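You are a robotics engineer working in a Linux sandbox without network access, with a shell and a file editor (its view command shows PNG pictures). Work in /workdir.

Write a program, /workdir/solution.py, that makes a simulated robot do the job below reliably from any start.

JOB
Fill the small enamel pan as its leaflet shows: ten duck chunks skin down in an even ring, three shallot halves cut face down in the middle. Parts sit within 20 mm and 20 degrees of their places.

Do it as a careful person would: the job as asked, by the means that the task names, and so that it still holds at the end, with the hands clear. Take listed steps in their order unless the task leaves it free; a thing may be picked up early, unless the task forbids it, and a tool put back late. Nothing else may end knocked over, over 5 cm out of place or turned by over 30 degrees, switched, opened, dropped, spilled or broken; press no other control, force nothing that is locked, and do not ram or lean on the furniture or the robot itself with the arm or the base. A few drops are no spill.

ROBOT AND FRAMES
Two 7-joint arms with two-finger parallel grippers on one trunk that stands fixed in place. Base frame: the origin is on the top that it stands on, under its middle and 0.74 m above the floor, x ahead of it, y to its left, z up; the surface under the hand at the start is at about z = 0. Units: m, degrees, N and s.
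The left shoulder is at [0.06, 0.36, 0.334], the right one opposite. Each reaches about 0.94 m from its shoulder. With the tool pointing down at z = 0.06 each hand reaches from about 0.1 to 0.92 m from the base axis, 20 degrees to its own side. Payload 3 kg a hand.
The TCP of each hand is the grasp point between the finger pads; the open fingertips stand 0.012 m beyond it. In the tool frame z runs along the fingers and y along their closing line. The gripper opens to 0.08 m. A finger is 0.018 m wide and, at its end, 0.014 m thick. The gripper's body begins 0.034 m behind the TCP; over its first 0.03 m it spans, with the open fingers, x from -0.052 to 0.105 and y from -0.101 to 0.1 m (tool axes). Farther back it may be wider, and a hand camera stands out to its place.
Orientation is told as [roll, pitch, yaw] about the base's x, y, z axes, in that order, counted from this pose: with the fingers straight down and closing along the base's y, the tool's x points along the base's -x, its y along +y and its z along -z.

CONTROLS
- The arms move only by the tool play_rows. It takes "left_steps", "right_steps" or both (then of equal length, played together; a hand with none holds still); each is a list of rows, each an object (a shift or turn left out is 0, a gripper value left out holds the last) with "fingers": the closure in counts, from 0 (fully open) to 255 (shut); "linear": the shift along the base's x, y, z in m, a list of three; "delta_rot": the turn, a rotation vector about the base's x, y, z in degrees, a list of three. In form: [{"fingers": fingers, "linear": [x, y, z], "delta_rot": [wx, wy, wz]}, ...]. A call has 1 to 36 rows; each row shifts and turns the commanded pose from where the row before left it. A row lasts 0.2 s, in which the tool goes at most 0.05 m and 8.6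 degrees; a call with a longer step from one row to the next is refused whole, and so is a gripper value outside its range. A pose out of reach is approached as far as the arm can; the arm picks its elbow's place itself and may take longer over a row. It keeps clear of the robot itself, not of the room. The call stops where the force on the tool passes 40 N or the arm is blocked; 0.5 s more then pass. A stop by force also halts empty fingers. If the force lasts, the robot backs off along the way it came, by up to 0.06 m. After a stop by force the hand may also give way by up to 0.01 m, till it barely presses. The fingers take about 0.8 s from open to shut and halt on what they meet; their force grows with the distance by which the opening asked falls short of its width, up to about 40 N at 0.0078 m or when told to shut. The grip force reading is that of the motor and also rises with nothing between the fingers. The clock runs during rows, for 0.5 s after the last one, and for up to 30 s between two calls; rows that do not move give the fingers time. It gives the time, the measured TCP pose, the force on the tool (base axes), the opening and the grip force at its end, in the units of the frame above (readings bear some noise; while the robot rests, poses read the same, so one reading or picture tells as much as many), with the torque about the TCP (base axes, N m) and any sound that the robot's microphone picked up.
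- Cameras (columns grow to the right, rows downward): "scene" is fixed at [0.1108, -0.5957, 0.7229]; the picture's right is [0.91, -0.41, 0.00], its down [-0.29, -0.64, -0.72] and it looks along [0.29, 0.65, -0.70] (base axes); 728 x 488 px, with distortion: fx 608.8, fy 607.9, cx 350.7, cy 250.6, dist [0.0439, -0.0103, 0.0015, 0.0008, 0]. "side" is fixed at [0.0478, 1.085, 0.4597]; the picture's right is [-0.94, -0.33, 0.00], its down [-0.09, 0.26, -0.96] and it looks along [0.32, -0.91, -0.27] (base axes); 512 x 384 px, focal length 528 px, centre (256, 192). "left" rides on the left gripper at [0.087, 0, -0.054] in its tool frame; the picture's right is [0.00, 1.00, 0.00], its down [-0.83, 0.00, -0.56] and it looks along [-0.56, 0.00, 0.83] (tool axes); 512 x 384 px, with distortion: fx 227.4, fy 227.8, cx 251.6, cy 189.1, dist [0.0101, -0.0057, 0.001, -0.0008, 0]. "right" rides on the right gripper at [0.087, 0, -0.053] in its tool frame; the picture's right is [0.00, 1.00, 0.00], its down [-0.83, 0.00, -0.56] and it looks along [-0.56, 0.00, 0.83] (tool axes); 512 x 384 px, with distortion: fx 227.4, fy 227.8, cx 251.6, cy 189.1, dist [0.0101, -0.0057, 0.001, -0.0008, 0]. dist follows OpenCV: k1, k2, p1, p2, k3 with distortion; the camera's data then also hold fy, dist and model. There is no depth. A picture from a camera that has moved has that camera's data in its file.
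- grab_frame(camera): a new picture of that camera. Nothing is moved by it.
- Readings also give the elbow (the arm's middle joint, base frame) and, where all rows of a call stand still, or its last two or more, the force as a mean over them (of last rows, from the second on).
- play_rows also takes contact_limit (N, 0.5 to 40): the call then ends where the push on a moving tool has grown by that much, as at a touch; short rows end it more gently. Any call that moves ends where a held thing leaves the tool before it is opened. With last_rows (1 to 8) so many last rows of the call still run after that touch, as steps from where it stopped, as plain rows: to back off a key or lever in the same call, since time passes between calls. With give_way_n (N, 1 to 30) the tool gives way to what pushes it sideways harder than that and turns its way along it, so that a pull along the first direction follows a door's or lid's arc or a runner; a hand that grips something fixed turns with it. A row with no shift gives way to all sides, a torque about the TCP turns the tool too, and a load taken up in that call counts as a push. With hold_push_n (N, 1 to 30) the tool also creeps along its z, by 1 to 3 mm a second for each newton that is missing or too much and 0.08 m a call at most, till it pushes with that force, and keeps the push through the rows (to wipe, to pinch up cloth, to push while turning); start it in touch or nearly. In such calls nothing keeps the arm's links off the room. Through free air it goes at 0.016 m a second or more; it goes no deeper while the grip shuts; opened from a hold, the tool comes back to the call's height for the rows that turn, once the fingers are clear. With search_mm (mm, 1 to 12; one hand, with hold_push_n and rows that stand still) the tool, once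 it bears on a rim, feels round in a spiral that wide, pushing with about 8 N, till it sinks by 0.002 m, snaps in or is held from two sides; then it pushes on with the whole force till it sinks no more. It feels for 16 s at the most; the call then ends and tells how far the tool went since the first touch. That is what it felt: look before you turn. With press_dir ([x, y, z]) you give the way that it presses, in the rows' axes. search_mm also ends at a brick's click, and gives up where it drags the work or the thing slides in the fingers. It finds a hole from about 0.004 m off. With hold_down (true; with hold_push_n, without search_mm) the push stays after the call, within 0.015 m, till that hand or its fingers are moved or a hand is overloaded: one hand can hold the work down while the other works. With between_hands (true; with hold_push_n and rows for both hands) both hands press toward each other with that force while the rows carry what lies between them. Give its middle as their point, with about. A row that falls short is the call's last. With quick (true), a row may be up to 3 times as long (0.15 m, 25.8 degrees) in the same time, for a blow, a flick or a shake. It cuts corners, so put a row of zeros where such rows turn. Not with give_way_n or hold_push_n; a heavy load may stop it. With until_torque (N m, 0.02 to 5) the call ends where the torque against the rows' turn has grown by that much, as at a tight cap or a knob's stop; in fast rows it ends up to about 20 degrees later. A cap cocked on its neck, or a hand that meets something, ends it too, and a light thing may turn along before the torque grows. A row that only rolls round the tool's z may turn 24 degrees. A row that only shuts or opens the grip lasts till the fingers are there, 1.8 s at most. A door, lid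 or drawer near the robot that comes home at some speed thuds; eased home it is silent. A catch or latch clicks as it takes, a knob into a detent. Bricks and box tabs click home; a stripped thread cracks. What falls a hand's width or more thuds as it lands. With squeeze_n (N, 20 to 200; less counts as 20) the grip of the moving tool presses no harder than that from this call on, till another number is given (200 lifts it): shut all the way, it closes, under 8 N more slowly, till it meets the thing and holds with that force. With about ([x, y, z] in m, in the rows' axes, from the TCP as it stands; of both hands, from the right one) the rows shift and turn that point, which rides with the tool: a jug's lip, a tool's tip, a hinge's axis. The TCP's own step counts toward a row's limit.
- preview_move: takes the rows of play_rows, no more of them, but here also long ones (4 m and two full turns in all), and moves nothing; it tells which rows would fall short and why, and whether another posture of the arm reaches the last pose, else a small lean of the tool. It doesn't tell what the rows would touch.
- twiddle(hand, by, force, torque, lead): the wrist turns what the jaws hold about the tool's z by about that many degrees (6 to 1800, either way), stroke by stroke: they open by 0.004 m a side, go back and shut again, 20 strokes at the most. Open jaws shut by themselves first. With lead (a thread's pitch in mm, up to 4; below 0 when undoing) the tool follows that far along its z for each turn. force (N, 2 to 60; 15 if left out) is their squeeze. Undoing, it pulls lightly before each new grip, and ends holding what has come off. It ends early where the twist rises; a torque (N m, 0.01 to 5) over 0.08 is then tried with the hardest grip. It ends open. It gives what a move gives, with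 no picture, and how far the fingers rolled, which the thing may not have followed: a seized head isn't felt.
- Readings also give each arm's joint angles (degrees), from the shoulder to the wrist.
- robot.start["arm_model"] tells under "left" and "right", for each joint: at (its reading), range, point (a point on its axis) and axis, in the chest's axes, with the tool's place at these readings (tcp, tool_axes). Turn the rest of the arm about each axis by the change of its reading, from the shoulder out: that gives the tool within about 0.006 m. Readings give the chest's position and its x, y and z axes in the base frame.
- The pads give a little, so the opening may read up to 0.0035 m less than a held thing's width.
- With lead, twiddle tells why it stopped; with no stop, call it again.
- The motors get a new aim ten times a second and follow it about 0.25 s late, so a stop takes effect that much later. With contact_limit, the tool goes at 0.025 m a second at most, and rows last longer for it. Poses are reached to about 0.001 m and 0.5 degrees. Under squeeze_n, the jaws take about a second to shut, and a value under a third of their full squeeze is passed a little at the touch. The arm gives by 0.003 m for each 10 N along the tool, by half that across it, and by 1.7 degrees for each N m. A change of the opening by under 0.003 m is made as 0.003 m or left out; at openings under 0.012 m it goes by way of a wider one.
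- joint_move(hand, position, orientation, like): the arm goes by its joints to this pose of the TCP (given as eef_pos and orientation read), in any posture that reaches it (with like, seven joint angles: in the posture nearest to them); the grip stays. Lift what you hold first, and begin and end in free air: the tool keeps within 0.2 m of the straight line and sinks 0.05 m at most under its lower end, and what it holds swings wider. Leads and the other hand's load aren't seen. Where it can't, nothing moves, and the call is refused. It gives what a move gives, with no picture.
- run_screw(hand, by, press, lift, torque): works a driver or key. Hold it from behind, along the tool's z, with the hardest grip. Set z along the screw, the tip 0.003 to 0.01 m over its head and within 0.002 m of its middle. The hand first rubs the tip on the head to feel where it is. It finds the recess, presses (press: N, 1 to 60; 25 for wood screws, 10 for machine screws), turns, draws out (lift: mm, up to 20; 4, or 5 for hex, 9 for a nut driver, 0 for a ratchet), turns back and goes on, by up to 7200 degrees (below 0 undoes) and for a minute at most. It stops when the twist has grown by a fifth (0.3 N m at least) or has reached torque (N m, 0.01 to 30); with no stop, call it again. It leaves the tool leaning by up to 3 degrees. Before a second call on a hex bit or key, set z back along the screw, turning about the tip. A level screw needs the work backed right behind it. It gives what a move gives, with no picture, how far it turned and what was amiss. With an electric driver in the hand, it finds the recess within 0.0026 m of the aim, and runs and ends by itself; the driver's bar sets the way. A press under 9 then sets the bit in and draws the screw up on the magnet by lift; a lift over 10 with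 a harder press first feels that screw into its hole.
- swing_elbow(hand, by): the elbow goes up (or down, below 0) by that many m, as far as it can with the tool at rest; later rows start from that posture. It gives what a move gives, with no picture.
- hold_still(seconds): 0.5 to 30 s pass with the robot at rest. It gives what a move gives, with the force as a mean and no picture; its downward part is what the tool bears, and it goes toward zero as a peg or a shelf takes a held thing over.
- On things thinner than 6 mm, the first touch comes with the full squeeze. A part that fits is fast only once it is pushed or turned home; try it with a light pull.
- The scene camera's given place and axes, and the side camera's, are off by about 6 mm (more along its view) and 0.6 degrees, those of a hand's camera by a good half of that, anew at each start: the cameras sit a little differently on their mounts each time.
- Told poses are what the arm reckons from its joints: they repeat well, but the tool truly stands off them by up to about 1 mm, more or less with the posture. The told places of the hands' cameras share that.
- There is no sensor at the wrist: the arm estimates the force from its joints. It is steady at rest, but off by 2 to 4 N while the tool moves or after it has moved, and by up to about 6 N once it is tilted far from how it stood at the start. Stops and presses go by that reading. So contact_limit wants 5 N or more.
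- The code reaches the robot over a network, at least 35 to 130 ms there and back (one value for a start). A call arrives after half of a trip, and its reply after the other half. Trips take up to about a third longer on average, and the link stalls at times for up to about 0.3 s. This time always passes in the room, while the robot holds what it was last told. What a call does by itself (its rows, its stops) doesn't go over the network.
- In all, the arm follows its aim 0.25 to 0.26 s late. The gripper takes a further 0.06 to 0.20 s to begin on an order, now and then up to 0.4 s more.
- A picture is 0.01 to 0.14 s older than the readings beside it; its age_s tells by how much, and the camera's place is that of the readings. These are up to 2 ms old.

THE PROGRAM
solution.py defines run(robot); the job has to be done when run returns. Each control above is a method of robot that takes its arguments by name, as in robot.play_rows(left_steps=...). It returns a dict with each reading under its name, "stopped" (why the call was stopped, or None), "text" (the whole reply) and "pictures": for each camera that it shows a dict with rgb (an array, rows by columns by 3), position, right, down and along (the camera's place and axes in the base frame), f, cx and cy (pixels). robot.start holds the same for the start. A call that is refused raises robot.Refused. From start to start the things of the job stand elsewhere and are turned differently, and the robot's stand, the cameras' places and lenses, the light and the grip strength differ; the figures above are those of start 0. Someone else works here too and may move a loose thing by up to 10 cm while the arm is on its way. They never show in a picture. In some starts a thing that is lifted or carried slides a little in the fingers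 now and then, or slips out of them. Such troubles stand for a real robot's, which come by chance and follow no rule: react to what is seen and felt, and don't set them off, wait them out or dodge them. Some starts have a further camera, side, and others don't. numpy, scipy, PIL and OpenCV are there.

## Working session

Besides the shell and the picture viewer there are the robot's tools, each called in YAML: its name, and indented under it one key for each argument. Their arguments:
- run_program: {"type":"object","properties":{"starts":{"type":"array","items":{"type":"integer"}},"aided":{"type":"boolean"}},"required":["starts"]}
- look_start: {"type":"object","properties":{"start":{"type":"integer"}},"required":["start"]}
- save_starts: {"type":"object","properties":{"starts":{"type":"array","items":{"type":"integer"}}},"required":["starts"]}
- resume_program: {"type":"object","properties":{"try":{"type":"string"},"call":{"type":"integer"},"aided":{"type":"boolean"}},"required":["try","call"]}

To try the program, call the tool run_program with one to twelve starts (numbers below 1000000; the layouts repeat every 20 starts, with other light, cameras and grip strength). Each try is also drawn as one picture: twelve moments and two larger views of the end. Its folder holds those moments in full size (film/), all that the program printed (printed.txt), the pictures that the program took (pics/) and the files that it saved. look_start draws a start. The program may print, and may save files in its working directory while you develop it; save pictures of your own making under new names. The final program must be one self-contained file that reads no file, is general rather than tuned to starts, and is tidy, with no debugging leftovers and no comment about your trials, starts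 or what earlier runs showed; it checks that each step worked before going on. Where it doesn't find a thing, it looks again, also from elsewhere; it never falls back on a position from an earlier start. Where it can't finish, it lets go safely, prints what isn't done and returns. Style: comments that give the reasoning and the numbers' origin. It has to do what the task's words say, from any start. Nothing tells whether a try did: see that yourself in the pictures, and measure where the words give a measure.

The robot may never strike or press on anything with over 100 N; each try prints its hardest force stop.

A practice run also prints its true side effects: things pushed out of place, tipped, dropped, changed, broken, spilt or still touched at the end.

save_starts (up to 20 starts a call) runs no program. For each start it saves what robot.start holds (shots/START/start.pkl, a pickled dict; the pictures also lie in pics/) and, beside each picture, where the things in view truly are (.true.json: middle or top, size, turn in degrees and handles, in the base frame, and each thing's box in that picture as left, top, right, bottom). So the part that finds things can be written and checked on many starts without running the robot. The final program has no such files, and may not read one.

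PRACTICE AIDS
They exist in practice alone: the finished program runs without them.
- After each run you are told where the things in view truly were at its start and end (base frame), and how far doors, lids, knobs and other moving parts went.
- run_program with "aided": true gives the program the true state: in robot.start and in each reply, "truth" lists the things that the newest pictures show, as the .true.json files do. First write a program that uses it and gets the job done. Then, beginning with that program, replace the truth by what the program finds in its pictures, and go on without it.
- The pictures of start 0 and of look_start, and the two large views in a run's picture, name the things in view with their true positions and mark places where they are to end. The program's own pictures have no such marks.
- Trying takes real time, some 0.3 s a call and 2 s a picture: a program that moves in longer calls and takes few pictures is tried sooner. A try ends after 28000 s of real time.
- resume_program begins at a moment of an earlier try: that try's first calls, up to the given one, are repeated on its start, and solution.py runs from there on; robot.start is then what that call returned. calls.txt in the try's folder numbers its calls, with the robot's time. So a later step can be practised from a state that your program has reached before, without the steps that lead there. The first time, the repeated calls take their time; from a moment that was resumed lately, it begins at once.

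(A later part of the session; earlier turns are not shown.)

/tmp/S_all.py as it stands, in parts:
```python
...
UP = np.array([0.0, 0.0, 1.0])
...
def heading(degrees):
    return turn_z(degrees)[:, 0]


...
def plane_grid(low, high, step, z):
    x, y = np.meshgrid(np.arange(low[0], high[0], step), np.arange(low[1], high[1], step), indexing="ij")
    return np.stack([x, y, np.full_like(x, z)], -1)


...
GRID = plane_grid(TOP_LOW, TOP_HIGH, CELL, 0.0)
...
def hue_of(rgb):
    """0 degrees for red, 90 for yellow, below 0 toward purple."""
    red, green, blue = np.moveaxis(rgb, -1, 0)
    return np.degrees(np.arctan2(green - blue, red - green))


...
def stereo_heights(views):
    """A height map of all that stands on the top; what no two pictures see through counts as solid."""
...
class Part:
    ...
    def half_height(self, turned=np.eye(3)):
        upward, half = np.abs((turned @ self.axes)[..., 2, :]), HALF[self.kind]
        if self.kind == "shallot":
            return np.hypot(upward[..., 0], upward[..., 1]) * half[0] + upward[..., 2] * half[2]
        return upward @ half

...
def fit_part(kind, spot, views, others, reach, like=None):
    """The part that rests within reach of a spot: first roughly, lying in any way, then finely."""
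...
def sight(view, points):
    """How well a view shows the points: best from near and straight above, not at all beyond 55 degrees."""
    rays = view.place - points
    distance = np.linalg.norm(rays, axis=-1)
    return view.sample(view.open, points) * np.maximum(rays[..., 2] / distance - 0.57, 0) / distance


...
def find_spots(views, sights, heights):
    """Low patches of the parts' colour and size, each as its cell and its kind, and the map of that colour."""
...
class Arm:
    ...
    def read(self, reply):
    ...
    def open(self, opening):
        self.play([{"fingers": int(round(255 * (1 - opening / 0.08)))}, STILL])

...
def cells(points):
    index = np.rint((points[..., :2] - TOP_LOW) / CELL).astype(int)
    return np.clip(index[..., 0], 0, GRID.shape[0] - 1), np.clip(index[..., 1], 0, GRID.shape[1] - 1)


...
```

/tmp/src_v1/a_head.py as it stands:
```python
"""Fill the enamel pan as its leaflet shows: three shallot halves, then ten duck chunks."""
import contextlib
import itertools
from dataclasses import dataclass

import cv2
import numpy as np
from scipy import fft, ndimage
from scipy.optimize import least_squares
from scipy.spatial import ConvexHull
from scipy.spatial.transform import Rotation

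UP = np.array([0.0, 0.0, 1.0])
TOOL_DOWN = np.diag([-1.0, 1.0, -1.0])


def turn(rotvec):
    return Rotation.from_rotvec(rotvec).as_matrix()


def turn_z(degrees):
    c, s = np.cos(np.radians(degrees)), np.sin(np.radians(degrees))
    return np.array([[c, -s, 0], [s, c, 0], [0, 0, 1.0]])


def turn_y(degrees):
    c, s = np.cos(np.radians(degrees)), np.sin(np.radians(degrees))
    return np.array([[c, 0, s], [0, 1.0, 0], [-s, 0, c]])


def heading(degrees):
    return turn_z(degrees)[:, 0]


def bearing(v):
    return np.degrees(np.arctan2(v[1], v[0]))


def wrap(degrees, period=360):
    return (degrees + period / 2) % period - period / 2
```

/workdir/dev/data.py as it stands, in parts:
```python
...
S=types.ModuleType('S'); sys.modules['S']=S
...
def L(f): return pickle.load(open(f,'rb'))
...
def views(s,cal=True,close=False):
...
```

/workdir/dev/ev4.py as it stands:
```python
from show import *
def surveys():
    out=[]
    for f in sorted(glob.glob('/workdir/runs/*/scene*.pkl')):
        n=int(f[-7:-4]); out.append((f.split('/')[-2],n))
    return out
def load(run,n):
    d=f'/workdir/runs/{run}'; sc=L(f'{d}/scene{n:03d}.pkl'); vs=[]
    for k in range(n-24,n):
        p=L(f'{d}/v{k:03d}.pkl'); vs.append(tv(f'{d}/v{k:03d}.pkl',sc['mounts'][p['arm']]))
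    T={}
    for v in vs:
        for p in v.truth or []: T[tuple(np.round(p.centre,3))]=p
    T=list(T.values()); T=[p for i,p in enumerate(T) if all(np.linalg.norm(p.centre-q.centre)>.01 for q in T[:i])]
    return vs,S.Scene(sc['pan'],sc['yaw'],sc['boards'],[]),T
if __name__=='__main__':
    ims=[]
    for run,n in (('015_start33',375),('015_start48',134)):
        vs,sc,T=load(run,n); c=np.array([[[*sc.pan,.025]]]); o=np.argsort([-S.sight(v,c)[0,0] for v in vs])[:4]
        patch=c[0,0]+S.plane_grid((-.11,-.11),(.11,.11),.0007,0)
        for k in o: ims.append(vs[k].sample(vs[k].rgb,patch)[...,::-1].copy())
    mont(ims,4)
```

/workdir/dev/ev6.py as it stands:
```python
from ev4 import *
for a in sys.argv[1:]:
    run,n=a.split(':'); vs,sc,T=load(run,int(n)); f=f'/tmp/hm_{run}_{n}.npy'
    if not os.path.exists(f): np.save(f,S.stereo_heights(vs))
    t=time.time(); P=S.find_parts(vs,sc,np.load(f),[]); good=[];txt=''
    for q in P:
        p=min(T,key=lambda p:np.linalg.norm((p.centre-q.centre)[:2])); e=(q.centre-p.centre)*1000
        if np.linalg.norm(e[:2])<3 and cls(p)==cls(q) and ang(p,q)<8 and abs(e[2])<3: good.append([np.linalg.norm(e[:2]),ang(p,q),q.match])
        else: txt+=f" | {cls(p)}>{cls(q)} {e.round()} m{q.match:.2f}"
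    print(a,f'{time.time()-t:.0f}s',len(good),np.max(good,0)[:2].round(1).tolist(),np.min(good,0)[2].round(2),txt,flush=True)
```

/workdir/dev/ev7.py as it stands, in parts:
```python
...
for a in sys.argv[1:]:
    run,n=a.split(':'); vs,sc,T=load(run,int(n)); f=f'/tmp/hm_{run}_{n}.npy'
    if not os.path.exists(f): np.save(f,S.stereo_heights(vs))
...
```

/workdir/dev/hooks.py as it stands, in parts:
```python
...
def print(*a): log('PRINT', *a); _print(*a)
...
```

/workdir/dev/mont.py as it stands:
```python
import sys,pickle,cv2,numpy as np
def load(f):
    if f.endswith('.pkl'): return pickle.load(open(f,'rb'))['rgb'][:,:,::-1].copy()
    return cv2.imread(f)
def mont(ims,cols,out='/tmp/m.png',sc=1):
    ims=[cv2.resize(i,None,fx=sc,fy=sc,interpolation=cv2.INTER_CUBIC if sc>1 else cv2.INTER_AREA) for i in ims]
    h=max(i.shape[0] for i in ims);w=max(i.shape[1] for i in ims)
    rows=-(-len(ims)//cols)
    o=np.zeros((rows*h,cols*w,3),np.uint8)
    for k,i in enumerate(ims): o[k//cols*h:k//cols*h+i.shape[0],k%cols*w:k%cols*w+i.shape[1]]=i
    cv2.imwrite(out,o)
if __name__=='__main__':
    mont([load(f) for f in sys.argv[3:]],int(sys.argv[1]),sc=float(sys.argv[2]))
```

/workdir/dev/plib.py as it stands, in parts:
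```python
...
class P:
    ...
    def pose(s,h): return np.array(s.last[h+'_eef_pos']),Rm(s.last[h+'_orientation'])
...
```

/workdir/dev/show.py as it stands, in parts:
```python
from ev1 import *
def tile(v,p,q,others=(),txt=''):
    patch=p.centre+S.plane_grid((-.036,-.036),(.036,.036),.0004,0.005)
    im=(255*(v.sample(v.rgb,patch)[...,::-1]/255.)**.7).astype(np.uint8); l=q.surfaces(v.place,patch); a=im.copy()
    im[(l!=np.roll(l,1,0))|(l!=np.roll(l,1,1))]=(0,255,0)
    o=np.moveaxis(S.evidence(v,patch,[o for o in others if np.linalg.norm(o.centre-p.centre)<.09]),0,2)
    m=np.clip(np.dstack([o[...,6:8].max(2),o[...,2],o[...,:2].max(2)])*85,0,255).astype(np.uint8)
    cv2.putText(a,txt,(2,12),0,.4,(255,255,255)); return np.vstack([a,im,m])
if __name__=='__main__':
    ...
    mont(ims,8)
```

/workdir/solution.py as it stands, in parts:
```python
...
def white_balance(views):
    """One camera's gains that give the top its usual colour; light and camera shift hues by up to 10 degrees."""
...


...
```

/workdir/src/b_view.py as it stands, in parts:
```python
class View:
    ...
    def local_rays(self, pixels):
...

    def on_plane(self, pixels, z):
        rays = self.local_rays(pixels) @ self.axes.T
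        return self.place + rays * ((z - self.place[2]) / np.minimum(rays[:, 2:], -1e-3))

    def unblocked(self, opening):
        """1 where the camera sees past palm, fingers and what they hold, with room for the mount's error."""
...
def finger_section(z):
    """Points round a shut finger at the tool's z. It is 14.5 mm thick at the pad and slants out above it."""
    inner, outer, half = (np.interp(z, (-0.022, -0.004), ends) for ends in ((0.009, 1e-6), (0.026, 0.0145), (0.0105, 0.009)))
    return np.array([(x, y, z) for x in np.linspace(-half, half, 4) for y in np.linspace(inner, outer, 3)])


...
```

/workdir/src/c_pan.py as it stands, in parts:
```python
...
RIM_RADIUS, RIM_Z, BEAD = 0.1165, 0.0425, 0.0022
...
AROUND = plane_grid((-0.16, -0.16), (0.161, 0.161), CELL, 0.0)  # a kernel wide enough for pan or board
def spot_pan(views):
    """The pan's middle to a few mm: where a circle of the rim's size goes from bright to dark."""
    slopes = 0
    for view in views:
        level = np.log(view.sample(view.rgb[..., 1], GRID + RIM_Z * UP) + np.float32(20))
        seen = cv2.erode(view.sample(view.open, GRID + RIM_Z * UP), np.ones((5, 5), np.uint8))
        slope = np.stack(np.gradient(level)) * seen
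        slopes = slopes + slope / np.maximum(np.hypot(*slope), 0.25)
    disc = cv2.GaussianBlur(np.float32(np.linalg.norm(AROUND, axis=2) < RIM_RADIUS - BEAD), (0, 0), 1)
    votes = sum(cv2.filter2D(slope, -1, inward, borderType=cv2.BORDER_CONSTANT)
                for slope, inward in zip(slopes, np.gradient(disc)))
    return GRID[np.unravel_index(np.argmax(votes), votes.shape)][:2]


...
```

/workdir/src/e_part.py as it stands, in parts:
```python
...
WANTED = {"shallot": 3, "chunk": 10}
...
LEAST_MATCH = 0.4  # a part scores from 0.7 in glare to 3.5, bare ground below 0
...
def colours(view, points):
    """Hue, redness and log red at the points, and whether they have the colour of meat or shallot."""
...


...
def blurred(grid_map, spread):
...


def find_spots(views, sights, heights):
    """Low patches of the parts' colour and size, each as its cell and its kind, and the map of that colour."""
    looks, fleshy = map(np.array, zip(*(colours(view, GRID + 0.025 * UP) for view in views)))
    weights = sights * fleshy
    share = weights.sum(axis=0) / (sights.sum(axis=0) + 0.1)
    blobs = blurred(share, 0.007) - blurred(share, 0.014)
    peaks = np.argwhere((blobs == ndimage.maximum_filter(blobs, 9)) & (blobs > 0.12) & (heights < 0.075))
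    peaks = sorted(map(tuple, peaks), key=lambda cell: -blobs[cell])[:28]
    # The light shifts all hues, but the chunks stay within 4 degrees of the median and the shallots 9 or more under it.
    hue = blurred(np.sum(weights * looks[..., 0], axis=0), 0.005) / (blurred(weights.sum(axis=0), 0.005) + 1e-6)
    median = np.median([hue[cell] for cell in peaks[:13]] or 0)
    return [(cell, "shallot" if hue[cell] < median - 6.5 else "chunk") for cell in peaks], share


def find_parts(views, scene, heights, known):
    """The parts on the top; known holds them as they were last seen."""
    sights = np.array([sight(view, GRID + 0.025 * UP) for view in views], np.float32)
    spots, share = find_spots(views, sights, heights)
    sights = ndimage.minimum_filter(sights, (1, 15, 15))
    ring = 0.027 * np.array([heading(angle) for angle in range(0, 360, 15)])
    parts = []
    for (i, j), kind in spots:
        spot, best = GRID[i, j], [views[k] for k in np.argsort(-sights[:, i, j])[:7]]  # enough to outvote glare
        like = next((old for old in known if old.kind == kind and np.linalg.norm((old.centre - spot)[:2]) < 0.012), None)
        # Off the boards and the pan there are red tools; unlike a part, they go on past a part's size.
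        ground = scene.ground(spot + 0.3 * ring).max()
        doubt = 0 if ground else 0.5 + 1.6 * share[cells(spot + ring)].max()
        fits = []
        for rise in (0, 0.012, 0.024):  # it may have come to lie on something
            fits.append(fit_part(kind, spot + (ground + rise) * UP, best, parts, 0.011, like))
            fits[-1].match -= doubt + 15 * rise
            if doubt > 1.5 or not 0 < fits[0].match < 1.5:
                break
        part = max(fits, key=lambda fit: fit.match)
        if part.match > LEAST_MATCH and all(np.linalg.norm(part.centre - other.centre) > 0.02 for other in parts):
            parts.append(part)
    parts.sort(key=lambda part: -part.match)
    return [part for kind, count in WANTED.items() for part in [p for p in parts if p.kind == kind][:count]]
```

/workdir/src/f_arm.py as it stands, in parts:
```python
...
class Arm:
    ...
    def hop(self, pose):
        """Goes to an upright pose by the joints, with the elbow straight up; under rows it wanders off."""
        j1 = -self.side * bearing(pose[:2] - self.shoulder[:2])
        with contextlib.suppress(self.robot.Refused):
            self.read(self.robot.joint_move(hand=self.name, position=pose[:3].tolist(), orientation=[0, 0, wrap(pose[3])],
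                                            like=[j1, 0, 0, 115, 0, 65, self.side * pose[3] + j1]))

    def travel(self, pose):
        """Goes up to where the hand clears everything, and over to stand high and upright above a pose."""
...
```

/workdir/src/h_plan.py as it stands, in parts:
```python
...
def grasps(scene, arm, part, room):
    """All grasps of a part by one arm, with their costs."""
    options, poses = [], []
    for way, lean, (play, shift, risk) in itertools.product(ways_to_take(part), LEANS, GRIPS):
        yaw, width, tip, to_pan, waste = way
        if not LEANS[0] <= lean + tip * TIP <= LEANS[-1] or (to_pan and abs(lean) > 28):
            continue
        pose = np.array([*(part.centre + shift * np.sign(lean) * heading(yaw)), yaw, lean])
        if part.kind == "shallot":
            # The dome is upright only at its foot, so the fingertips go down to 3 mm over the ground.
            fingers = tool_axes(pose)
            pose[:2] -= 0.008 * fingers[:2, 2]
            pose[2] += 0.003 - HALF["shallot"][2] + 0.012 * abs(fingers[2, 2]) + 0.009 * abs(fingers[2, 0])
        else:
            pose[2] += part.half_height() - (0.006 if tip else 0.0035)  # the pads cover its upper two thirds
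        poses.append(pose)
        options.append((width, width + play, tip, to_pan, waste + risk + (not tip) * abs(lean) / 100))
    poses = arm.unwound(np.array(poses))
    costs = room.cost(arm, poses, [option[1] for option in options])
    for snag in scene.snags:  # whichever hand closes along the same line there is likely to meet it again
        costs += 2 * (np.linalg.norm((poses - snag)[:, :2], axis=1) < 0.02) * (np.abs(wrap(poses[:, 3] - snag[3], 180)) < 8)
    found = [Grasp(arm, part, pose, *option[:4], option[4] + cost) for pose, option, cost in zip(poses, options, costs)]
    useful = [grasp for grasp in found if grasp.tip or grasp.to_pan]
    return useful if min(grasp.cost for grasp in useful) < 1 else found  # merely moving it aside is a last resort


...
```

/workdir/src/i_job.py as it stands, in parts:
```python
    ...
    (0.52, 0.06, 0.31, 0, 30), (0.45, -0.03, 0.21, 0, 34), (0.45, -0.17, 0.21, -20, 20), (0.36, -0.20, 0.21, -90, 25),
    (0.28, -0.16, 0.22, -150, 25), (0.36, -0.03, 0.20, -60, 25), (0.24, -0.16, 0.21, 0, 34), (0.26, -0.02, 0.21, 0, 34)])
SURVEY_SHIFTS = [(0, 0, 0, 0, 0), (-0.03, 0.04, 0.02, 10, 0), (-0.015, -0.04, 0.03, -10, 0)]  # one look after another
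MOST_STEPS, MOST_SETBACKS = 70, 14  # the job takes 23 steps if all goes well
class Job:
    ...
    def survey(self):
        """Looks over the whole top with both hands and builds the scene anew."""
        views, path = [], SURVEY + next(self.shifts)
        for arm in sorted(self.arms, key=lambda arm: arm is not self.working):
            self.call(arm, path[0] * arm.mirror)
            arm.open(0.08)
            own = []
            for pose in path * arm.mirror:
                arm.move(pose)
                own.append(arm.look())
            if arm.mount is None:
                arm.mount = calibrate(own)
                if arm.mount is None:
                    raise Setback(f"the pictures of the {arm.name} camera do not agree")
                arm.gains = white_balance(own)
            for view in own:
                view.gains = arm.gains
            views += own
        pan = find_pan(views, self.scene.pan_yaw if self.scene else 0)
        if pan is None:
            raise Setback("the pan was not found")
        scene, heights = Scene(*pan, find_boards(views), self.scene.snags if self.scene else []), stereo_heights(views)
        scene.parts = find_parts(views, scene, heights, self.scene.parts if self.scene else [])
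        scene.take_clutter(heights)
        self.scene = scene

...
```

```bash
cd /workdir/dev; cat > ev13.py <<'E'
from data import *
R=L('/tmp/kinds2.pkl')
g=S.plane_grid((-.02,-.02),(.0201,.0201),.002,0)[...,:2]
def feat(x,sig,top,pw,true=False,lo=.12):
    k,off,W,F,pan=x
    hue=S.hue_of(F); red=(F[...,0]-F[...,1])/(F.sum(-1)+20)
    w=W*((hue>-35)&(hue<top)&(red>lo))*np.exp(-np.sum((g-off*true)**2,2)/2/sig**2)*np.maximum(red,0)**pw
    return (w*hue).sum()/w.sum(),(w*red).sum()/w.sum()
for a in [(.005,13,0),(.005,13,0,True),(.005,18,0),(.005,13,2),(.005,18,2),(.007,18,2),(.007,18,4),(.005,18,2,True),(.003,18,2,True),(.005,16,0,True)]:
    rows=[]
    for run,n,o in R:
        f=np.array([feat(x,*a) for x in o]); c=np.array([x[0]=='c' for x in o]); m=np.median(f[:,0])
        rows.append((f[c,0].min()-m,f[~c,0].max()-m,f[c,0].min()-f[~c,0].max(),m))
    rows=np.array(rows); w=np.argsort(rows[:,2])[:5]
    print(a,'chunk low',np.sort(rows[:,0])[:4].round(1),'sh high',np.sort(rows[:,1])[::-1][:6].round(1),'gaps',[(R[i][0][9:],R[i][1],round(rows[i,2],1)) for i in w])
for run,n,o in R:
    if 'start61' in run:
        print(n,[(x[0],int(x[4]),*np.round(feat(x,.005,13,0),2).tolist(),int(np.linalg.norm(x[1])*1000)) for x in o])
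E
python3 ev13.py
```

```text
(0.005, 13, 0) chunk low [-4.5 -4.1 -4.  -3.9] sh high [-6.6 -6.6 -6.7 -6.8 -6.8 -6.9] gaps [('61', 79, np.float64(3.8)), ('61', 238, np.float64(4.0)), ('61', 158, np.float64(4.0)), ('61', 214, np.float64(4.2)), ('61', 55, np.float64(4.3))]
(0.005, 13, 0, True) chunk low [-4.6 -4.5 -4.5 -3.7] sh high [-6.9 -7.  -7.  -7.1 -7.1 -7.3] gaps [('61', 79, np.float64(4.8)), ('61', 238, np.float64(4.8)), ('61', 158, np.float64(4.9)), ('61', 318, np.float64(5.2)), ('61', 214, np.float64(5.4))]
(0.005, 18, 0) chunk low [-4.7 -4.6 -4.3 -4. ] sh high [-6.8 -7.  -7.1 -7.1 -7.1 -7.2] gaps [('61', 79, np.float64(4.0)), ('61', 238, np.float64(4.1)), ('61', 158, np.float64(4.2)), ('61', 104, np.float64(4.3)), ('61', 214, np.float64(4.5))]
(0.005, 13, 2) chunk low [-4.6 -4.1 -4.1 -3.9] sh high [-6.4 -6.5 -6.7 -6.7 -6.7 -6.7] gaps [('61', 79, np.float64(3.6)), ('61', 158, np.float64(3.7)), ('61', 238, np.float64(3.7)), ('61', 104, np.float64(3.8)), ('61', 182, np.float64(4.0))]
(0.005, 18, 2) chunk low [-4.7 -4.2 -4.2 -4.1] sh high [-6.6 -6.6 -6.8 -6.8 -6.9 -6.9] gaps [('61', 79, np.float64(3.6)), ('61', 158, np.float64(3.7)), ('61', 238, np.float64(3.8)), ('61', 104, np.float64(3.8)), ('61', 266, np.float64(4.0))]
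(0.007, 18, 2) chunk low [-4.6 -4.1 -4.1 -3.9] sh high [-6.7 -6.8 -6.9 -6.9 -6.9 -7. ] gaps [('61', 79, np.float64(3.8)), ('61', 104, np.float64(3.9)), ('61', 158, np.float64(4.0)), ('61', 238, np.float64(4.0)), ('61', 182, np.float64(4.1))]
(0.007, 18, 4) chunk low [-4.6 -4.1 -3.8 -3.8] sh high [-6.3 -6.5 -6.6 -6.6 -6.7 -6.7] gaps [('61', 104, np.float64(3.4)), ('61', 79, np.float64(3.5)), ('61', 182, np.float64(3.6)), ('61', 158, np.float64(3.6)), ('61', 266, np.float64(3.7))]
(0.005, 18, 2, True) chunk low [-4.6 -4.3 -3.7 -3.5] sh high [-7.4 -7.5 -7.5 -7.5 -7.6 -7.6] gaps [('61', 79, np.float64(4.7)), ('61', 158, np.float64(4.8)), ('61', 238, np.float64(4.8)), ('61', 104, np.float64(5.0)), ('61', 318, np.float64(5.1))]
(0.003, 18, 2, True) chunk low [-4.7 -4.4 -4.2 -3.8] sh high [-6.7 -6.8 -6.8 -7.  -7.1 -7.3] gaps [('61', 238, np.float64(4.5)), ('61', 79, np.float64(4.5)), ('61', 158, np.float64(4.6)), ('61', 382, np.float64(4.8)), ('61', 318, np.float64(4.8))]
(0.005, 16, 0, True) chunk low [-4.8 -4.4 -4.3 -3.9] sh high [-7.3 -7.4 -7.5 -7.6 -7.6 -7.6] gaps [('61', 79, np.float64(5.0)), ('61', 238, np.float64(5.1)), ('61', 158, np.float64(5.1)), ('61', 318, np.float64(5.5)), ('61', 104, np.float64(5.6))]
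24 [('c', 0, 7.93, 0.23, 6), ('c', 0, 5.7, 0.25, 9), ('c', 0, 7.9, 0.23, 4), ('c', 0, 9.67, 0.23, 6), ('c', 0, 8.56, 0.21, 10), ('c', 0, 6.58, 0.22, 8), ('c', 0, 2.01, 0.25, 6), ('c', 0, 4.47, 0.24, 8), ('c', 0, 2.59, 0.23, 6), ('c', 0, 3.81, 0.26, 7), ('s', 0, -7.52, 0.19, 1), ('s', 0, -5.0, 0.19, 2), ('s', 0, -7.13, 0.19, 3)]
55 [('c', 0, 7.84, 0.22, 6), ('c', 0, 6.3, 0.24, 7), ('c', 0, 7.89, 0.21, 5), ('c', 0, 9.49, 0.23, 9), ('c', 0, 9.23, 0.21, 10), ('c', 0, 6.15, 0.23, 9), ('c', 0, 2.12, 0.25, 6), ('c', 0, 4.68, 0.23, 6), ('c', 0, 2.76, 0.23, 7), ('c', 0, 3.97, 0.26, 7), ('s', 1, -3.06, 0.19, 3), ('s', 1, -2.15, 0.18, 2), ('s', 0, -6.96, 0.19, 6)]
79 [('c', 0, 8.31, 0.23, 5), ('c', 0, 6.22, 0.24, 9), ('c', 0, 7.93, 0.22, 4), ('c', 0, 9.91, 0.23, 7), ('c', 0, 9.11, 0.21, 9), ('c', 0, 6.87, 0.22, 8), ('c', 0, 2.14, 0.25, 6), ('c', 0, 4.86, 0.23, 7), ('c', 0, 3.1, 0.23, 6), ('c', 0, 4.21, 0.25, 7), ('s', 1, -3.19, 0.19, 1), ('s', 1, -1.7, 0.18, 0), ('s', 0, -7.34, 0.19, 3)]
104 [('c', 0, 8.02, 0.23, 6), ('c', 0, 5.72, 0.25, 9), ('c', 0, 7.97, 0.23, 4), ('c', 0, 9.74, 0.23, 6), ('c', 0, 9.13, 0.21, 9), ('c', 0, 6.7, 0.22, 8), ('c', 0, 2.03, 0.25, 6), ('c', 0, 4.38, 0.23, 8), ('c', 0, 2.56, 0.23, 6), ('c', 0, 3.92, 0.26, 7), ('s', 1, -3.66, 0.2, 1), ('s', 1, -2.24, 0.19, 0), ('s', 0, -7.07, 0.19, 5)]
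128 [('c', 0, 7.78, 0.22, 6), ('c', 0, 6.29, 0.24, 7), ('c', 0, 7.83, 0.21, 5), ('c', 0, 9.5, 0.23, 9), ('c', 0, 9.23, 0.21, 10), ('c', 0, 6.14, 0.23, 9), ('c', 0, 2.14, 0.25, 6), ('c', 0, 4.67, 0.23, 6), ('c', 0, 2.8, 0.23, 7), ('c', 0, 4.16, 0.26, 6), ('s', 1, -3.1, 0.19, 3), ('s', 1, -2.22, 0.18, 2), ('s', 0, -6.9, 0.19, 5)]
158 [('c', 0, 8.25, 0.23, 5), ('c', 0, 6.17, 0.24, 9), ('c', 0, 8.29, 0.22, 3), ('c', 0, 9.89, 0.23, 7), ('c', 0, 9.13, 0.21, 9), ('c', 0, 6.86, 0.22, 8), ('c', 0, 2.13, 0.25, 6), ('c', 0, 4.99, 0.23, 7), ('c', 0, 3.14, 0.22, 6), ('c', 0, 3.28, 0.28, 4), ('s', 1, -3.42, 0.19, 1), ('s', 1, -1.88, 0.18, 0), ('s', 1, -2.73, 0.18, 1)]
182 [('c', 0, 7.88, 0.23, 6), ('c', 0, 5.74, 0.25, 9), ('c', 0, 7.85, 0.23, 4), ('c', 0, 9.7, 0.23, 6), ('c', 0, 8.49, 0.21, 10), ('c', 0, 6.71, 0.22, 8), ('c', 0, 2.13, 0.25, 5), ('c', 0, 4.45, 0.23, 8), ('c', 0, 2.63, 0.23, 6), ('c', 0, 2.88, 0.28, 6), ('s', 1, -3.76, 0.19, 1), ('s', 1, -2.38, 0.19, 0), ('s', 1, -2.79, 0.18, 0)]
214 [('c', 0, 7.77, 0.22, 6), ('c', 0, 6.27, 0.24, 7), ('c', 0, 7.83, 0.21, 5), ('c', 0, 9.41, 0.22, 9), ('c', 0, 9.32, 0.21, 10), ('c', 0, 6.25, 0.23, 8), ('c', 0, 1.98, 0.25, 7), ('c', 0, 4.68, 0.23, 6), ('c', 0, 2.72, 0.24, 6), ('c', 1, 5.44, 0.25, 3), ('s', 1, -3.21, 0.19, 3), ('s', 1, -2.21, 0.19, 0), ('s', 1, -2.9, 0.18, 1)]
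238 [('c', 0, 8.39, 0.22, 5), ('c', 0, 6.21, 0.24, 9), ('c', 0, 8.25, 0.22, 3), ('c', 0, 9.91, 0.22, 7), ('c', 0, 9.03, 0.21, 10), ('c', 0, 6.85, 0.22, 8), ('c', 0, 2.11, 0.25, 6), ('c', 0, 4.84, 0.23, 7), ('c', 0, 3.54, 0.24, 3), ('c', 1, 4.82, 0.25, 2), ('s', 1, -3.35, 0.19, 1), ('s', 1, -1.84, 0.18, 0), ('s', 1, -2.95, 0.18, 1)]
266 [('c', 0, 7.87, 0.23, 6), ('c', 0, 5.68, 0.25, 9), ('c', 0, 7.83, 0.23, 4), ('c', 0, 9.67, 0.23, 6), ('c', 0, 8.57, 0.21, 10), ('c', 0, 6.65, 0.22, 8), ('c', 0, 1.94, 0.25, 6), ('c', 0, 4.45, 0.23, 8), ('c', 1, 6.81, 0.23, 2), ('c', 1, 4.43, 0.26, 3), ('s', 1, -3.8, 0.19, 1), ('s', 1, -2.54, 0.19, 0), ('s', 1, -2.97, 0.18, 0)]
293 [('c', 0, 7.81, 0.22, 6), ('c', 0, 6.08, 0.27, 4), ('c', 0, 7.72, 0.22, 5), ('c', 0, 9.41, 0.23, 9), ('c', 0, 9.19, 0.21, 10), ('c', 0, 6.32, 0.23, 9), ('c', 0, 2.1, 0.25, 6), ('c', 0, 4.69, 0.23, 6), ('c', 1, 6.65, 0.24, 1), ('c', 1, 5.43, 0.25, 3), ('s', 1, -3.24, 0.19, 3), ('s', 1, -2.34, 0.19, 0), ('s', 1, -2.92, 0.18, 1)]
318 [('c', 0, 8.7, 0.24, 5), ('c', 0, 6.31, 0.27, 4), ('c', 0, 8.36, 0.22, 3), ('c', 0, 9.93, 0.22, 7), ('c', 0, 9.18, 0.21, 9), ('c', 0, 6.9, 0.21, 8), ('c', 0, 2.36, 0.24, 4), ('c', 0, 4.89, 0.23, 7), ('c', 1, 7.34, 0.23, 2), ('c', 1, 4.84, 0.26, 2), ('s', 1, -3.43, 0.19, 1), ('s', 1, -1.99, 0.19, 0), ('s', 1, -2.95, 0.18, 1)]
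382 [('c', 1, 10.0, 0.23, 2), ('c', 1, 5.68, 0.24, 1), ('c', 1, 8.6, 0.24, 1), ('c', 1, 9.53, 0.25, 2), ('c', 1, 7.95, 0.22, 1), ('c', 1, 2.78, 0.26, 2), ('c', 1, 5.25, 0.25, 0), ('c', 1, 7.21, 0.24, 0), ('c', 1, 6.64, 0.23, 2), ('c', 1, 4.32, 0.26, 2), ('s', 1, -4.32, 0.2, 1), ('s', 1, -3.04, 0.19, 0), ('s', 1, -3.49, 0.18, 0)]
```

```bash
cd /workdir/dev; cat > ev14.py <<'E'
from ev4 import *
import multiprocessing as mp
from scipy import ndimage
def feats(a):
    run,n=a; vs,sc,T=load(run,n); out=[]
    sights=np.array([S.sight(v,S.GRID+.025*S.UP) for v in vs],np.float32)
    spots,share=S.find_spots(vs,sights,np.zeros(S.GRID.shape[:2]))
    sights=ndimage.minimum_filter(sights,(1,15,15))
    for p in T:
        (i,j),k=min(spots,key=lambda s:np.linalg.norm((S.GRID[s[0]]-p.centre)[:2])); c=S.GRID[i,j]
        best=[vs[k] for k in np.argsort(-sights[:,i,j])[:7]]; g=p.centre[2]-p.half_height()
        out.append((p.kind[0],k[0],*[S.fit_part(kind,c+g*S.UP,best,[],.011).match for kind in ('chunk','shallot')]))
    return run,n,out
if __name__=='__main__':
    A=[(r,n) for r,n in surveys() if r>='015' and (n==24 or 'start61' in r or n==max(m for q,m in surveys() if q==r))]
    with mp.Pool(2) as P: R=P.map(feats,A)
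    pickle.dump(R,open('/tmp/kinds3.pkl','wb'))
    for run,n,o in R:
        print(run,n,'chunks',np.sort([x[2]-x[3] for x in o if x[0]=='c'])[:3].round(2),'shallots',np.sort([x[2]-x[3] for x in o if x[0]=='s']).round(2))
E
time python3 ev14.py
```

```text
015_start30 24 chunks [0.92 1.11 1.53] shallots [-0.99 -0.8  -0.64]
015_start30 109 chunks [1.2  1.21 1.22] shallots [-0.46 -0.37 -0.23]
015_start33 24 chunks [1.5  1.6  1.63] shallots [-0.86 -0.75 -0.69]
015_start33 502 chunks [1.33 1.38 1.42] shallots [-0.44 -0.39 -0.34]
015_start38 24 chunks [1.37 1.46 1.5 ] shallots [-0.6  -0.54 -0.52]
015_start48 24 chunks [1.37 1.6  1.63] shallots [-0.59 -0.58 -0.51]
015_start48 158 chunks [1.12 1.2  1.24] shallots [-0.49 -0.45 -0.43]
016_start22 24 chunks [1.65 1.68 1.69] shallots [-0.78 -0.55 -0.51]
016_start22 109 chunks [1.18 1.22 1.28] shallots [-0.49 -0.37 -0.14]
016_start33 24 chunks [1.48 1.59 1.62] shallots [-0.91 -0.79 -0.69]
016_start33 132 chunks [1.31 1.32 1.35] shallots [-0.25 -0.18 -0.16]
016_start37 24 chunks [1.24 1.29 1.36] shallots [-0.66 -0.5  -0.47]
016_start37 134 chunks [1.25 1.36 1.4 ] shallots [-0.7  -0.7  -0.51]
016_start38 24 chunks [1.37 1.44 1.52] shallots [-0.64 -0.49 -0.48]
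016_start38 132 chunks [0.98 1.13 1.29] shallots [-0.76 -0.76 -0.61]
017_start43 24 chunks [1.45 1.51 1.7 ] shallots [-0.67 -0.57 -0.43]
017_start43 107 chunks [1.1  1.2  1.31] shallots [-0.38 -0.3  -0.24]
017_start45 24 chunks [1.42 1.66 1.68] shallots [-0.71 -0.56 -0.39]
017_start45 132 chunks [1.18 1.23 1.32] shallots [-0.3  -0.17 -0.06]
017_start46 24 chunks [1.19 1.55 1.6 ] shallots [-0.69 -0.59 -0.53]
017_start46 132 chunks [1.24 1.27 1.3 ] shallots [-0.65 -0.44 -0.21]
017_start47 24 chunks [1.55 1.74 1.79] shallots [-0.72 -0.63 -0.51]
017_start47 132 chunks [1.2  1.3  1.36] shallots [-0.25 -0.21 -0.2 ]
017_start49 24 chunks [1.65 1.68 1.82] shallots [-0.82 -0.74 -0.58]
017_start49 134 chunks [1.17 1.22 1.25] shallots [-0.14 -0.09 -0.08]
017_start57 24 chunks [1.16 1.22 1.57] shallots [-0.8  -0.71 -0.68]
017_start57 355 chunks [1.28 1.32 1.48] shallots [-0.75 -0.4  -0.13]
018_start44 24 chunks [1.44 1.51 1.6 ] shallots [-0.53 -0.5  -0.41]
018_start44 107 chunks [1.17 1.26 1.3 ] shallots [-0.48 -0.43 -0.35]
018_start56 24 chunks [1.57 1.57 1.73] shallots [-0.88 -0.55 -0.45]
018_start56 157 chunks [1.2  1.32 1.35] shallots [-0.58 -0.51 -0.43]
018_start57 24 chunks [1.18 1.28 1.59] shallots [-0.78 -0.65 -0.63]
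018_start57 187 chunks [1.24 1.26 1.38] shallots [-0.68 -0.67 -0.35]
018_start68 24 chunks [1.47 1.74 1.74] shallots [-0.72 -0.67 -0.37]
018_start68 109 chunks [1.07 1.12 1.2 ] shallots [-0.29 -0.14 -0.09]
018_start77 24 chunks [1.56 1.59 1.75] shallots [-0.84 -0.64 -0.62]
018_start77 184 chunks [1.31 1.39 1.41] shallots [-0.45 -0.4  -0.31]
019_start52 24 chunks [1.45 1.83 1.85] shallots [-0.84 -0.73 -0.54]
019_start52 284 chunks [1.34 1.37 1.39] shallots [-0.44 -0.39 -0.37]
019_start54 24 chunks [1.5  1.61 1.65] shallots [-0.74 -0.64 -0.6 ]
019_start54 210 chunks [1.13 1.16 1.18] shallots [-0.31 -0.21 -0.18]
019_start55 24 chunks [1.63 1.82 1.91] shallots [-0.97 -0.67 -0.59]
019_start55 363 chunks [1.26 1.33 1.39] shallots [-0.25 -0.21 -0.21]
019_start59 24 chunks [1.65 1.76 1.78] shallots [-0.7  -0.58 -0.53]
019_start59 177 chunks [1.2  1.33 1.41] shallots [-0.38 -0.3  -0.23]
019_start60 24 chunks [1.45 1.7  1.72] shallots [-1.07 -0.87 -0.77]
019_start60 180 chunks [1.26 1.41 1.47] shallots [-0.55 -0.47 -0.35]
019_start61 24 chunks [1.64 1.65 1.71] shallots [-0.75 -0.52 -0.36]
019_start61 55 chunks [1.51 1.51 1.58] shallots [-0.69  0.19  0.3 ]
019_start61 79 chunks [1.57 1.77 1.77] shallots [-0.44  0.22  0.46]
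019_start61 104 chunks [1.56 1.63 1.64] shallots [-0.67  0.06  0.41]
019_start61 128 chunks [1.5  1.55 1.56] shallots [-0.7   0.23  0.29]
019_start61 158 chunks [1.58 1.69 1.72] shallots [0.15 0.35 0.44]
019_start61 182 chunks [1.61 1.65 1.71] shallots [-0.04  0.    0.3 ]
019_start61 214 chunks [1.54 1.55 1.59] shallots [0.16 0.2  0.21]
019_start61 238 chunks [1.51 1.55 1.7 ] shallots [0.12 0.28 0.45]
019_start61 266 chunks [1.39 1.61 1.65] shallots [-0.06 -0.02  0.32]
019_start61 293 chunks [1.44 1.44 1.52] shallots [0.16 0.2  0.2 ]
019_start61 318 chunks [1.38 1.57 1.62] shallots [0.09 0.3  0.41]
019_start61 382 chunks [1.19 1.31 1.32] shallots [-0.25 -0.15  0.07]
real	7m38.434s
user	14m2.590s
sys	0m4.620s
```

```bash
cd /workdir; python3 - <<'E'
p='src/e_part.py'; s=open(p).read()
a=s.index('def find_spots'); 
s=s[:a]+'''def find_spots(views, sights, heights):
    """Low patches of the parts' colour and size, each as its cell and its tint, and the map of that colour."""
    looks, fleshy = map(np.array, zip(*(colours(view, GRID + 0.025 * UP) for view in views)))
    weights = sights * fleshy
    share = weights.sum(axis=0) / (sights.sum(axis=0) + 0.1)
    blobs = blurred(share, 0.007) - blurred(share, 0.014)
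    peaks = np.argwhere((blobs == ndimage.maximum_filter(blobs, 9)) & (blobs > 0.12) & (heights < 0.075))
    peaks = sorted(map(tuple, peaks), key=lambda cell: -blobs[cell])[:28]
    # The light shifts all hues alike, so a tint is a hue counted from the parts' median, which is a chunk's.
    hue = blurred(np.sum(weights * looks[..., 0], axis=0), 0.005) / (blurred(weights.sum(axis=0), 0.005) + 1e-6)
    median = np.median([hue[cell] for cell in peaks[:sum(WANTED.values())]] or 0)
    return [(cell, hue[cell] - median) for cell in peaks], share


def identify(spot, tint, views, others, known):
    """The part at a spot, of the kind that shape and tint together speak for."""
    like = next((old for old in known if old.kind == "chunk" and np.linalg.norm((old.centre - spot)[:2]) < 0.012), None)
    chunk = fit_part("chunk", spot, views, others, 0.011, like)
    shallot = fit_part("shallot", spot, views, others, 0.011)
    # A chunk's shape leads by over 0.9 on a chunk and by under 0.5 on a shallot; a chunk's tint is
    # over -5 degrees and a shallot's under -6.5. Either gap alone is narrow in a warm light.
    return chunk if (chunk.match - shallot.match - 0.7) + (tint + 6) / 8 > 0 else shallot


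def find_parts(views, scene, heights, known):
    """The parts on the top; known holds them as they were last seen."""
    sights = np.array([sight(view, GRID + 0.025 * UP) for view in views], np.float32)
    spots, share = find_spots(views, sights, heights)
    sights = ndimage.minimum_filter(sights, (1, 15, 15))
    ring = 0.027 * np.array([heading(angle) for angle in range(0, 360, 15)])
    parts = []
    for (i, j), tint in spots:
        spot, best = GRID[i, j], [views[k] for k in np.argsort(-sights[:, i, j])[:7]]  # enough to outvote glare
        # Off the boards and the pan there are red tools; unlike a part, they go on past a part's size.
        ground = scene.ground(spot + 0.3 * ring).max()
        doubt = 0 if ground else 0.5 + 1.6 * share[cells(spot + ring)].max()
        fits = []
        for rise in (0, 0.012, 0.024):  # it may have come to lie on something
            fits.append(identify(spot + (ground + rise) * UP, tint, best, parts, known))
            fits[-1].match -= doubt + 15 * rise
            if doubt > 1.5 or not 0 < fits[0].match < 1.5:
                break
        part = max(fits, key=lambda fit: fit.match)
        if part.match > LEAST_MATCH and all(np.linalg.norm(part.centre - other.centre) > 0.02 for other in parts):
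            parts.append(part)
    parts.sort(key=lambda part: -part.match)
    return [part for kind, count in WANTED.items() for part in [p for p in parts if p.kind == kind][:count]]
'''
open(p,'w').write(s)
E
cd dev; (python3 ev6.py 019_start61:55 019_start61:79 019_start61:158 019_start61:214 019_start61:293 019_start61:382 015_start30:24 015_start30:109 > /tmp/a.txt &  python3 ev6.py 016_start37:24 016_start38:24 016_start38:132 017_start45:132 015_start33:375 018_start56:24 017_start57:24 019_start55:24 > /tmp/b.txt; wait); cat /tmp/a.txt /tmp/b.txt
```

```text
019_start61:55 33s 13 [1.4, 3.0] 1.61 
019_start61:79 30s 13 [1.4, 3.0] 1.66 
019_start61:158 33s 13 [1.4, 3.0] 1.69 
019_start61:214 35s 13 [1.4, 3.0] 1.55 
019_start61:293 34s 13 [2.0, 3.0] 1.68 
019_start61:382 38s 13 [2.0, 5.0] 1.24 
015_start30:24 24s 13 [1.4, 3.0] 2.0 
015_start30:109 23s 13 [2.2, 3.0] 1.56 
016_start37:24 32s 13 [2.2, 4.0] 1.54 
016_start38:24 30s 13 [2.2, 4.0] 2.66 
016_start38:132 30s 13 [1.4, 3.0] 1.88 
017_start45:132 38s 13 [2.2, 4.0] 1.25 
015_start33:375 32s 13 [1.4, 3.0] 1.67 
018_start56:24 32s 13 [1.4, 2.0] 1.99 
017_start57:24 32s 13 [1.0, 3.0] 1.61 
019_start55:24 24s 13 [1.4, 2.0] 1.88 
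```

```bash
cd /workdir/dev; cat > ev15.py <<'E'
from ev4 import *
import multiprocessing as mp
def one(a):
    run,n=a; vs,sc,T=load(run,n); f=f'/tmp/hm_{run}_{n}.npy'
    if not os.path.exists(f): np.save(f,S.stereo_heights(vs))
    got=[]; old=S.identify
    def idn(spot,tint,*b):
        p=old(spot,tint,*b); got.append((p,tint,p.match)); return p
    S.identify=idn; P=S.find_parts(vs,sc,np.load(f),[]); S.identify=old
    ex=[(p.kind[0],round(p.match,2),round(m,2),round(float(t)),(p.centre*1000).round().astype(int).tolist()) for p,t,m in got if min(np.linalg.norm((p.centre-q.centre)[:2]) for q in T)>.015 and p.match>-.3]
    print(run,n,len(P),f'{min(p.match for p in P):.2f}',str(ex).replace('np.float64','').replace('np.float32',''),flush=True)
if __name__=='__main__':
    A={}
    for r,n in surveys():
        if r>='015' and n==24: A[int(r.split('start')[1])%20]=(r,n)
    print(sorted(A))
    with mp.Pool(2) as P: P.map(one,list(A.values()),1)
E
time python3 ev15.py
```

```text
[0, 1, 2, 3, 4, 5, 6, 7, 8, 9, 10, 12, 13, 14, 15, 16, 17, 18, 19]
015_start30 24 13 2.00 []
016_start33 24 13 2.82 []
016_start38 24 13 2.66 []
018_start68 24 13 2.54 []
016_start22 24 13 1.95 []
018_start77 24 13 1.97 [('c', (-0.17), (1.9), 2, [254, -360, 13])]
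017_start43 24 13 2.37 []
017_start45 24 13 2.47 []
017_start46 24 13 2.42 []
017_start47 24 13 2.21 []
017_start49 24 13 2.70 []
018_start44 24 13 1.51 []
018_start56 24 13 1.99 []
019_start52 24 13 2.03 []
019_start54 24 13 1.95 []
019_start55 24 13 1.88 []
019_start59 24 13 2.79 []
019_start60 24 13 2.49 []
019_start61 24 13 1.98 []
real	5m52.598s
user	11m23.083s
sys	0m1.742s
```

```bash
cd /workdir; python3 - <<'E'
def sub(p,a,b):
    s=open(p).read(); assert s.count(a)==1,(p,a); open(p,'w').write(s.replace(a,b))
sub('src/i_job.py','''                arm.gains = white_balance(own)
            for view in own:
                view.gains = arm.gains
''','''                arm.gains = white_balance(own)
                for view in own:
                    view.gains = arm.gains
''')
sub('src/b_view.py','''    inner, outer, half = (np.interp(z, (-0.022, -0.004), ends) for ends in ((0.009, 1e-6), (0.026, 0.0145), (0.0105, 0.009)))
''','''    inner, outer, half = (np.interp(z, (-0.022, -0.004), ends)
                          for ends in ((0.009, 1e-6), (0.026, 0.0145), (0.0105, 0.009)))
''')
sub('src/f_arm.py','''            self.read(self.robot.joint_move(hand=self.name, position=pose[:3].tolist(), orientation=[0, 0, wrap(pose[3])],
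                                            like=[j1, 0, 0, 115, 0, 65, self.side * pose[3] + j1]))
''','''            self.read(self.robot.joint_move(
                hand=self.name, position=pose[:3].tolist(), orientation=[0, 0, wrap(pose[3])],
                like=[j1, 0, 0, 115, 0, 65, self.side * pose[3] + j1]))
''')
sub('src/h_plan.py','''        costs += 2 * (np.linalg.norm((poses - snag)[:, :2], axis=1) < 0.02) * (np.abs(wrap(poses[:, 3] - snag[3], 180)) < 8)
''','''        apart = poses - snag
        costs += 2 * (np.linalg.norm(apart[:, :2], axis=1) < 0.02) * (np.abs(wrap(apart[:, 3], 180)) < 8)
''')
sub('src/c_pan.py','''    disc = cv2.GaussianBlur(np.float32(np.linalg.norm(AROUND, axis=2) < RIM_RADIUS - BEAD), (0, 0), 1)''','''    enamel = cv2.GaussianBlur(np.float32(np.linalg.norm(AROUND, axis=2) < RIM_RADIUS - BEAD), (0, 0), 1)''')
sub('src/c_pan.py','np.gradient(disc)','np.gradient(enamel)')
sub('src/a_head.py','''"""Fill the enamel pan as its leaflet shows: three shallot halves, then ten duck chunks."""''','''"""Fill the enamel pan as its leaflet shows: three shallot halves, then ten duck chunks.

The hand cameras survey the top for the pan, the boards, the parts and a height map of all else. The
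step with the most room to it is then taken: a part goes into its place, or a chunk that does not lie
skin down is first tipped over on a board. Each part is looked at before it is taken and after it is
put down, any surprise leads to a new survey, and only a survey can call the job done.
"""''')
E
cat src/*.py > solution.py; awk 'length>120{print FILENAME": "FNR": "length}' solution.py; python3 -m pyflakes solution.py 2>&1 | head; python3 - <<'E'
import ast,re,collections
s=open('/workdir/solution.py').read(); t=ast.parse(s)
names=[n.name for n in ast.walk(t) if isinstance(n,(ast.FunctionDef,ast.ClassDef))]
names+=[x.id for n in t.body if isinstance(n,ast.Assign) for g in n.targets for x in ast.walk(g) if isinstance(x,ast.Name)]
names+=[a.name for n in t.body if isinstance(n,(ast.Import,ast.ImportFrom)) for a in n.names]
print([n for n in names if len(re.findall(r'\b'+n+r'\b',s))<2])
E
grep -n -i -E 'start |trial|run [0-9]|earlier|debug' solution.py; wc solution.py
```

```text
solution.py: 1056: 121
python3.13: No module named pyflakes
['on_plane', 'numpy']
430:        meets = np.float32(-normals @ start - offsets)[:, None, None] / slopes
611:    """Evenly spaced poses after start up to end, at most shift (m) and angle (degrees) apart."""
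 1216  8439 64736 solution.py
```

```bash
cd /workdir; sed -n 1050,1060p solution.py; python3 - <<'E'
def sub(p,a,b):
    s=open(p).read(); assert s.count(a)==1,(p,a); open(p,'w').write(s.replace(a,b))
sub('src/b_view.py','''    def on_plane(self, pixels, z):
        rays = self.local_rays(pixels) @ self.axes.T
        return self.place + rays * ((z - self.place[2]) / np.minimum(rays[:, 2:], -1e-3))

''','')
sub('src/i_job.py','''    (0.28, -0.16, 0.22, -150, 25), (0.36, -0.03, 0.20, -60, 25), (0.24, -0.16, 0.21, 0, 34), (0.26, -0.02, 0.21, 0, 34)])''','''    (0.28, -0.16, 0.22, -150, 25), (0.36, -0.03, 0.20, -60, 25), (0.24, -0.16, 0.21, 0, 34),
    (0.26, -0.02, 0.21, 0, 34)])''')
E
cat src/*.py > solution.py; awk 'length>120{print FILENAME": "FNR": "length}' solution.py; python3 -c "import solution"; grep -n on_plane dev/*.py | head -3; df -h /workdir | tail -1; du -sh runs
```

```text
# Where each hand looks from: x, y, z, yaw and pitch for the left one, mirrored for the right. The views
# lie about 0.12 m apart for stereo, high over leaflets and tools, and are turned to show the mount's error.
SURVEY = np.array([
    (0.27, 0.33, 0.27, 10, 34), (0.40, 0.33, 0.27, 20, 30), (0.52, 0.32, 0.31, 10, 30), (0.52, 0.19, 0.31, 0, 30),
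    (0.52, 0.06, 0.31, 0, 30), (0.45, -0.03, 0.21, 0, 34), (0.45, -0.17, 0.21, -20, 20), (0.36, -0.20, 0.21, -90, 25),
    (0.28, -0.16, 0.22, -150, 25), (0.36, -0.03, 0.20, -60, 25), (0.24, -0.16, 0.21, 0, 34), (0.26, -0.02, 0.21, 0, 34)])
SURVEY_SHIFTS = [(0, 0, 0, 0, 0), (-0.03, 0.04, 0.02, 10, 0), (-0.015, -0.04, 0.03, -10, 0)]  # one look after another
MOST_STEPS, MOST_SETBACKS = 70, 14  # the job takes 23 steps if all goes well


/dev/vda        252G  7.0G   75G   9% /
5.4G	runs
```

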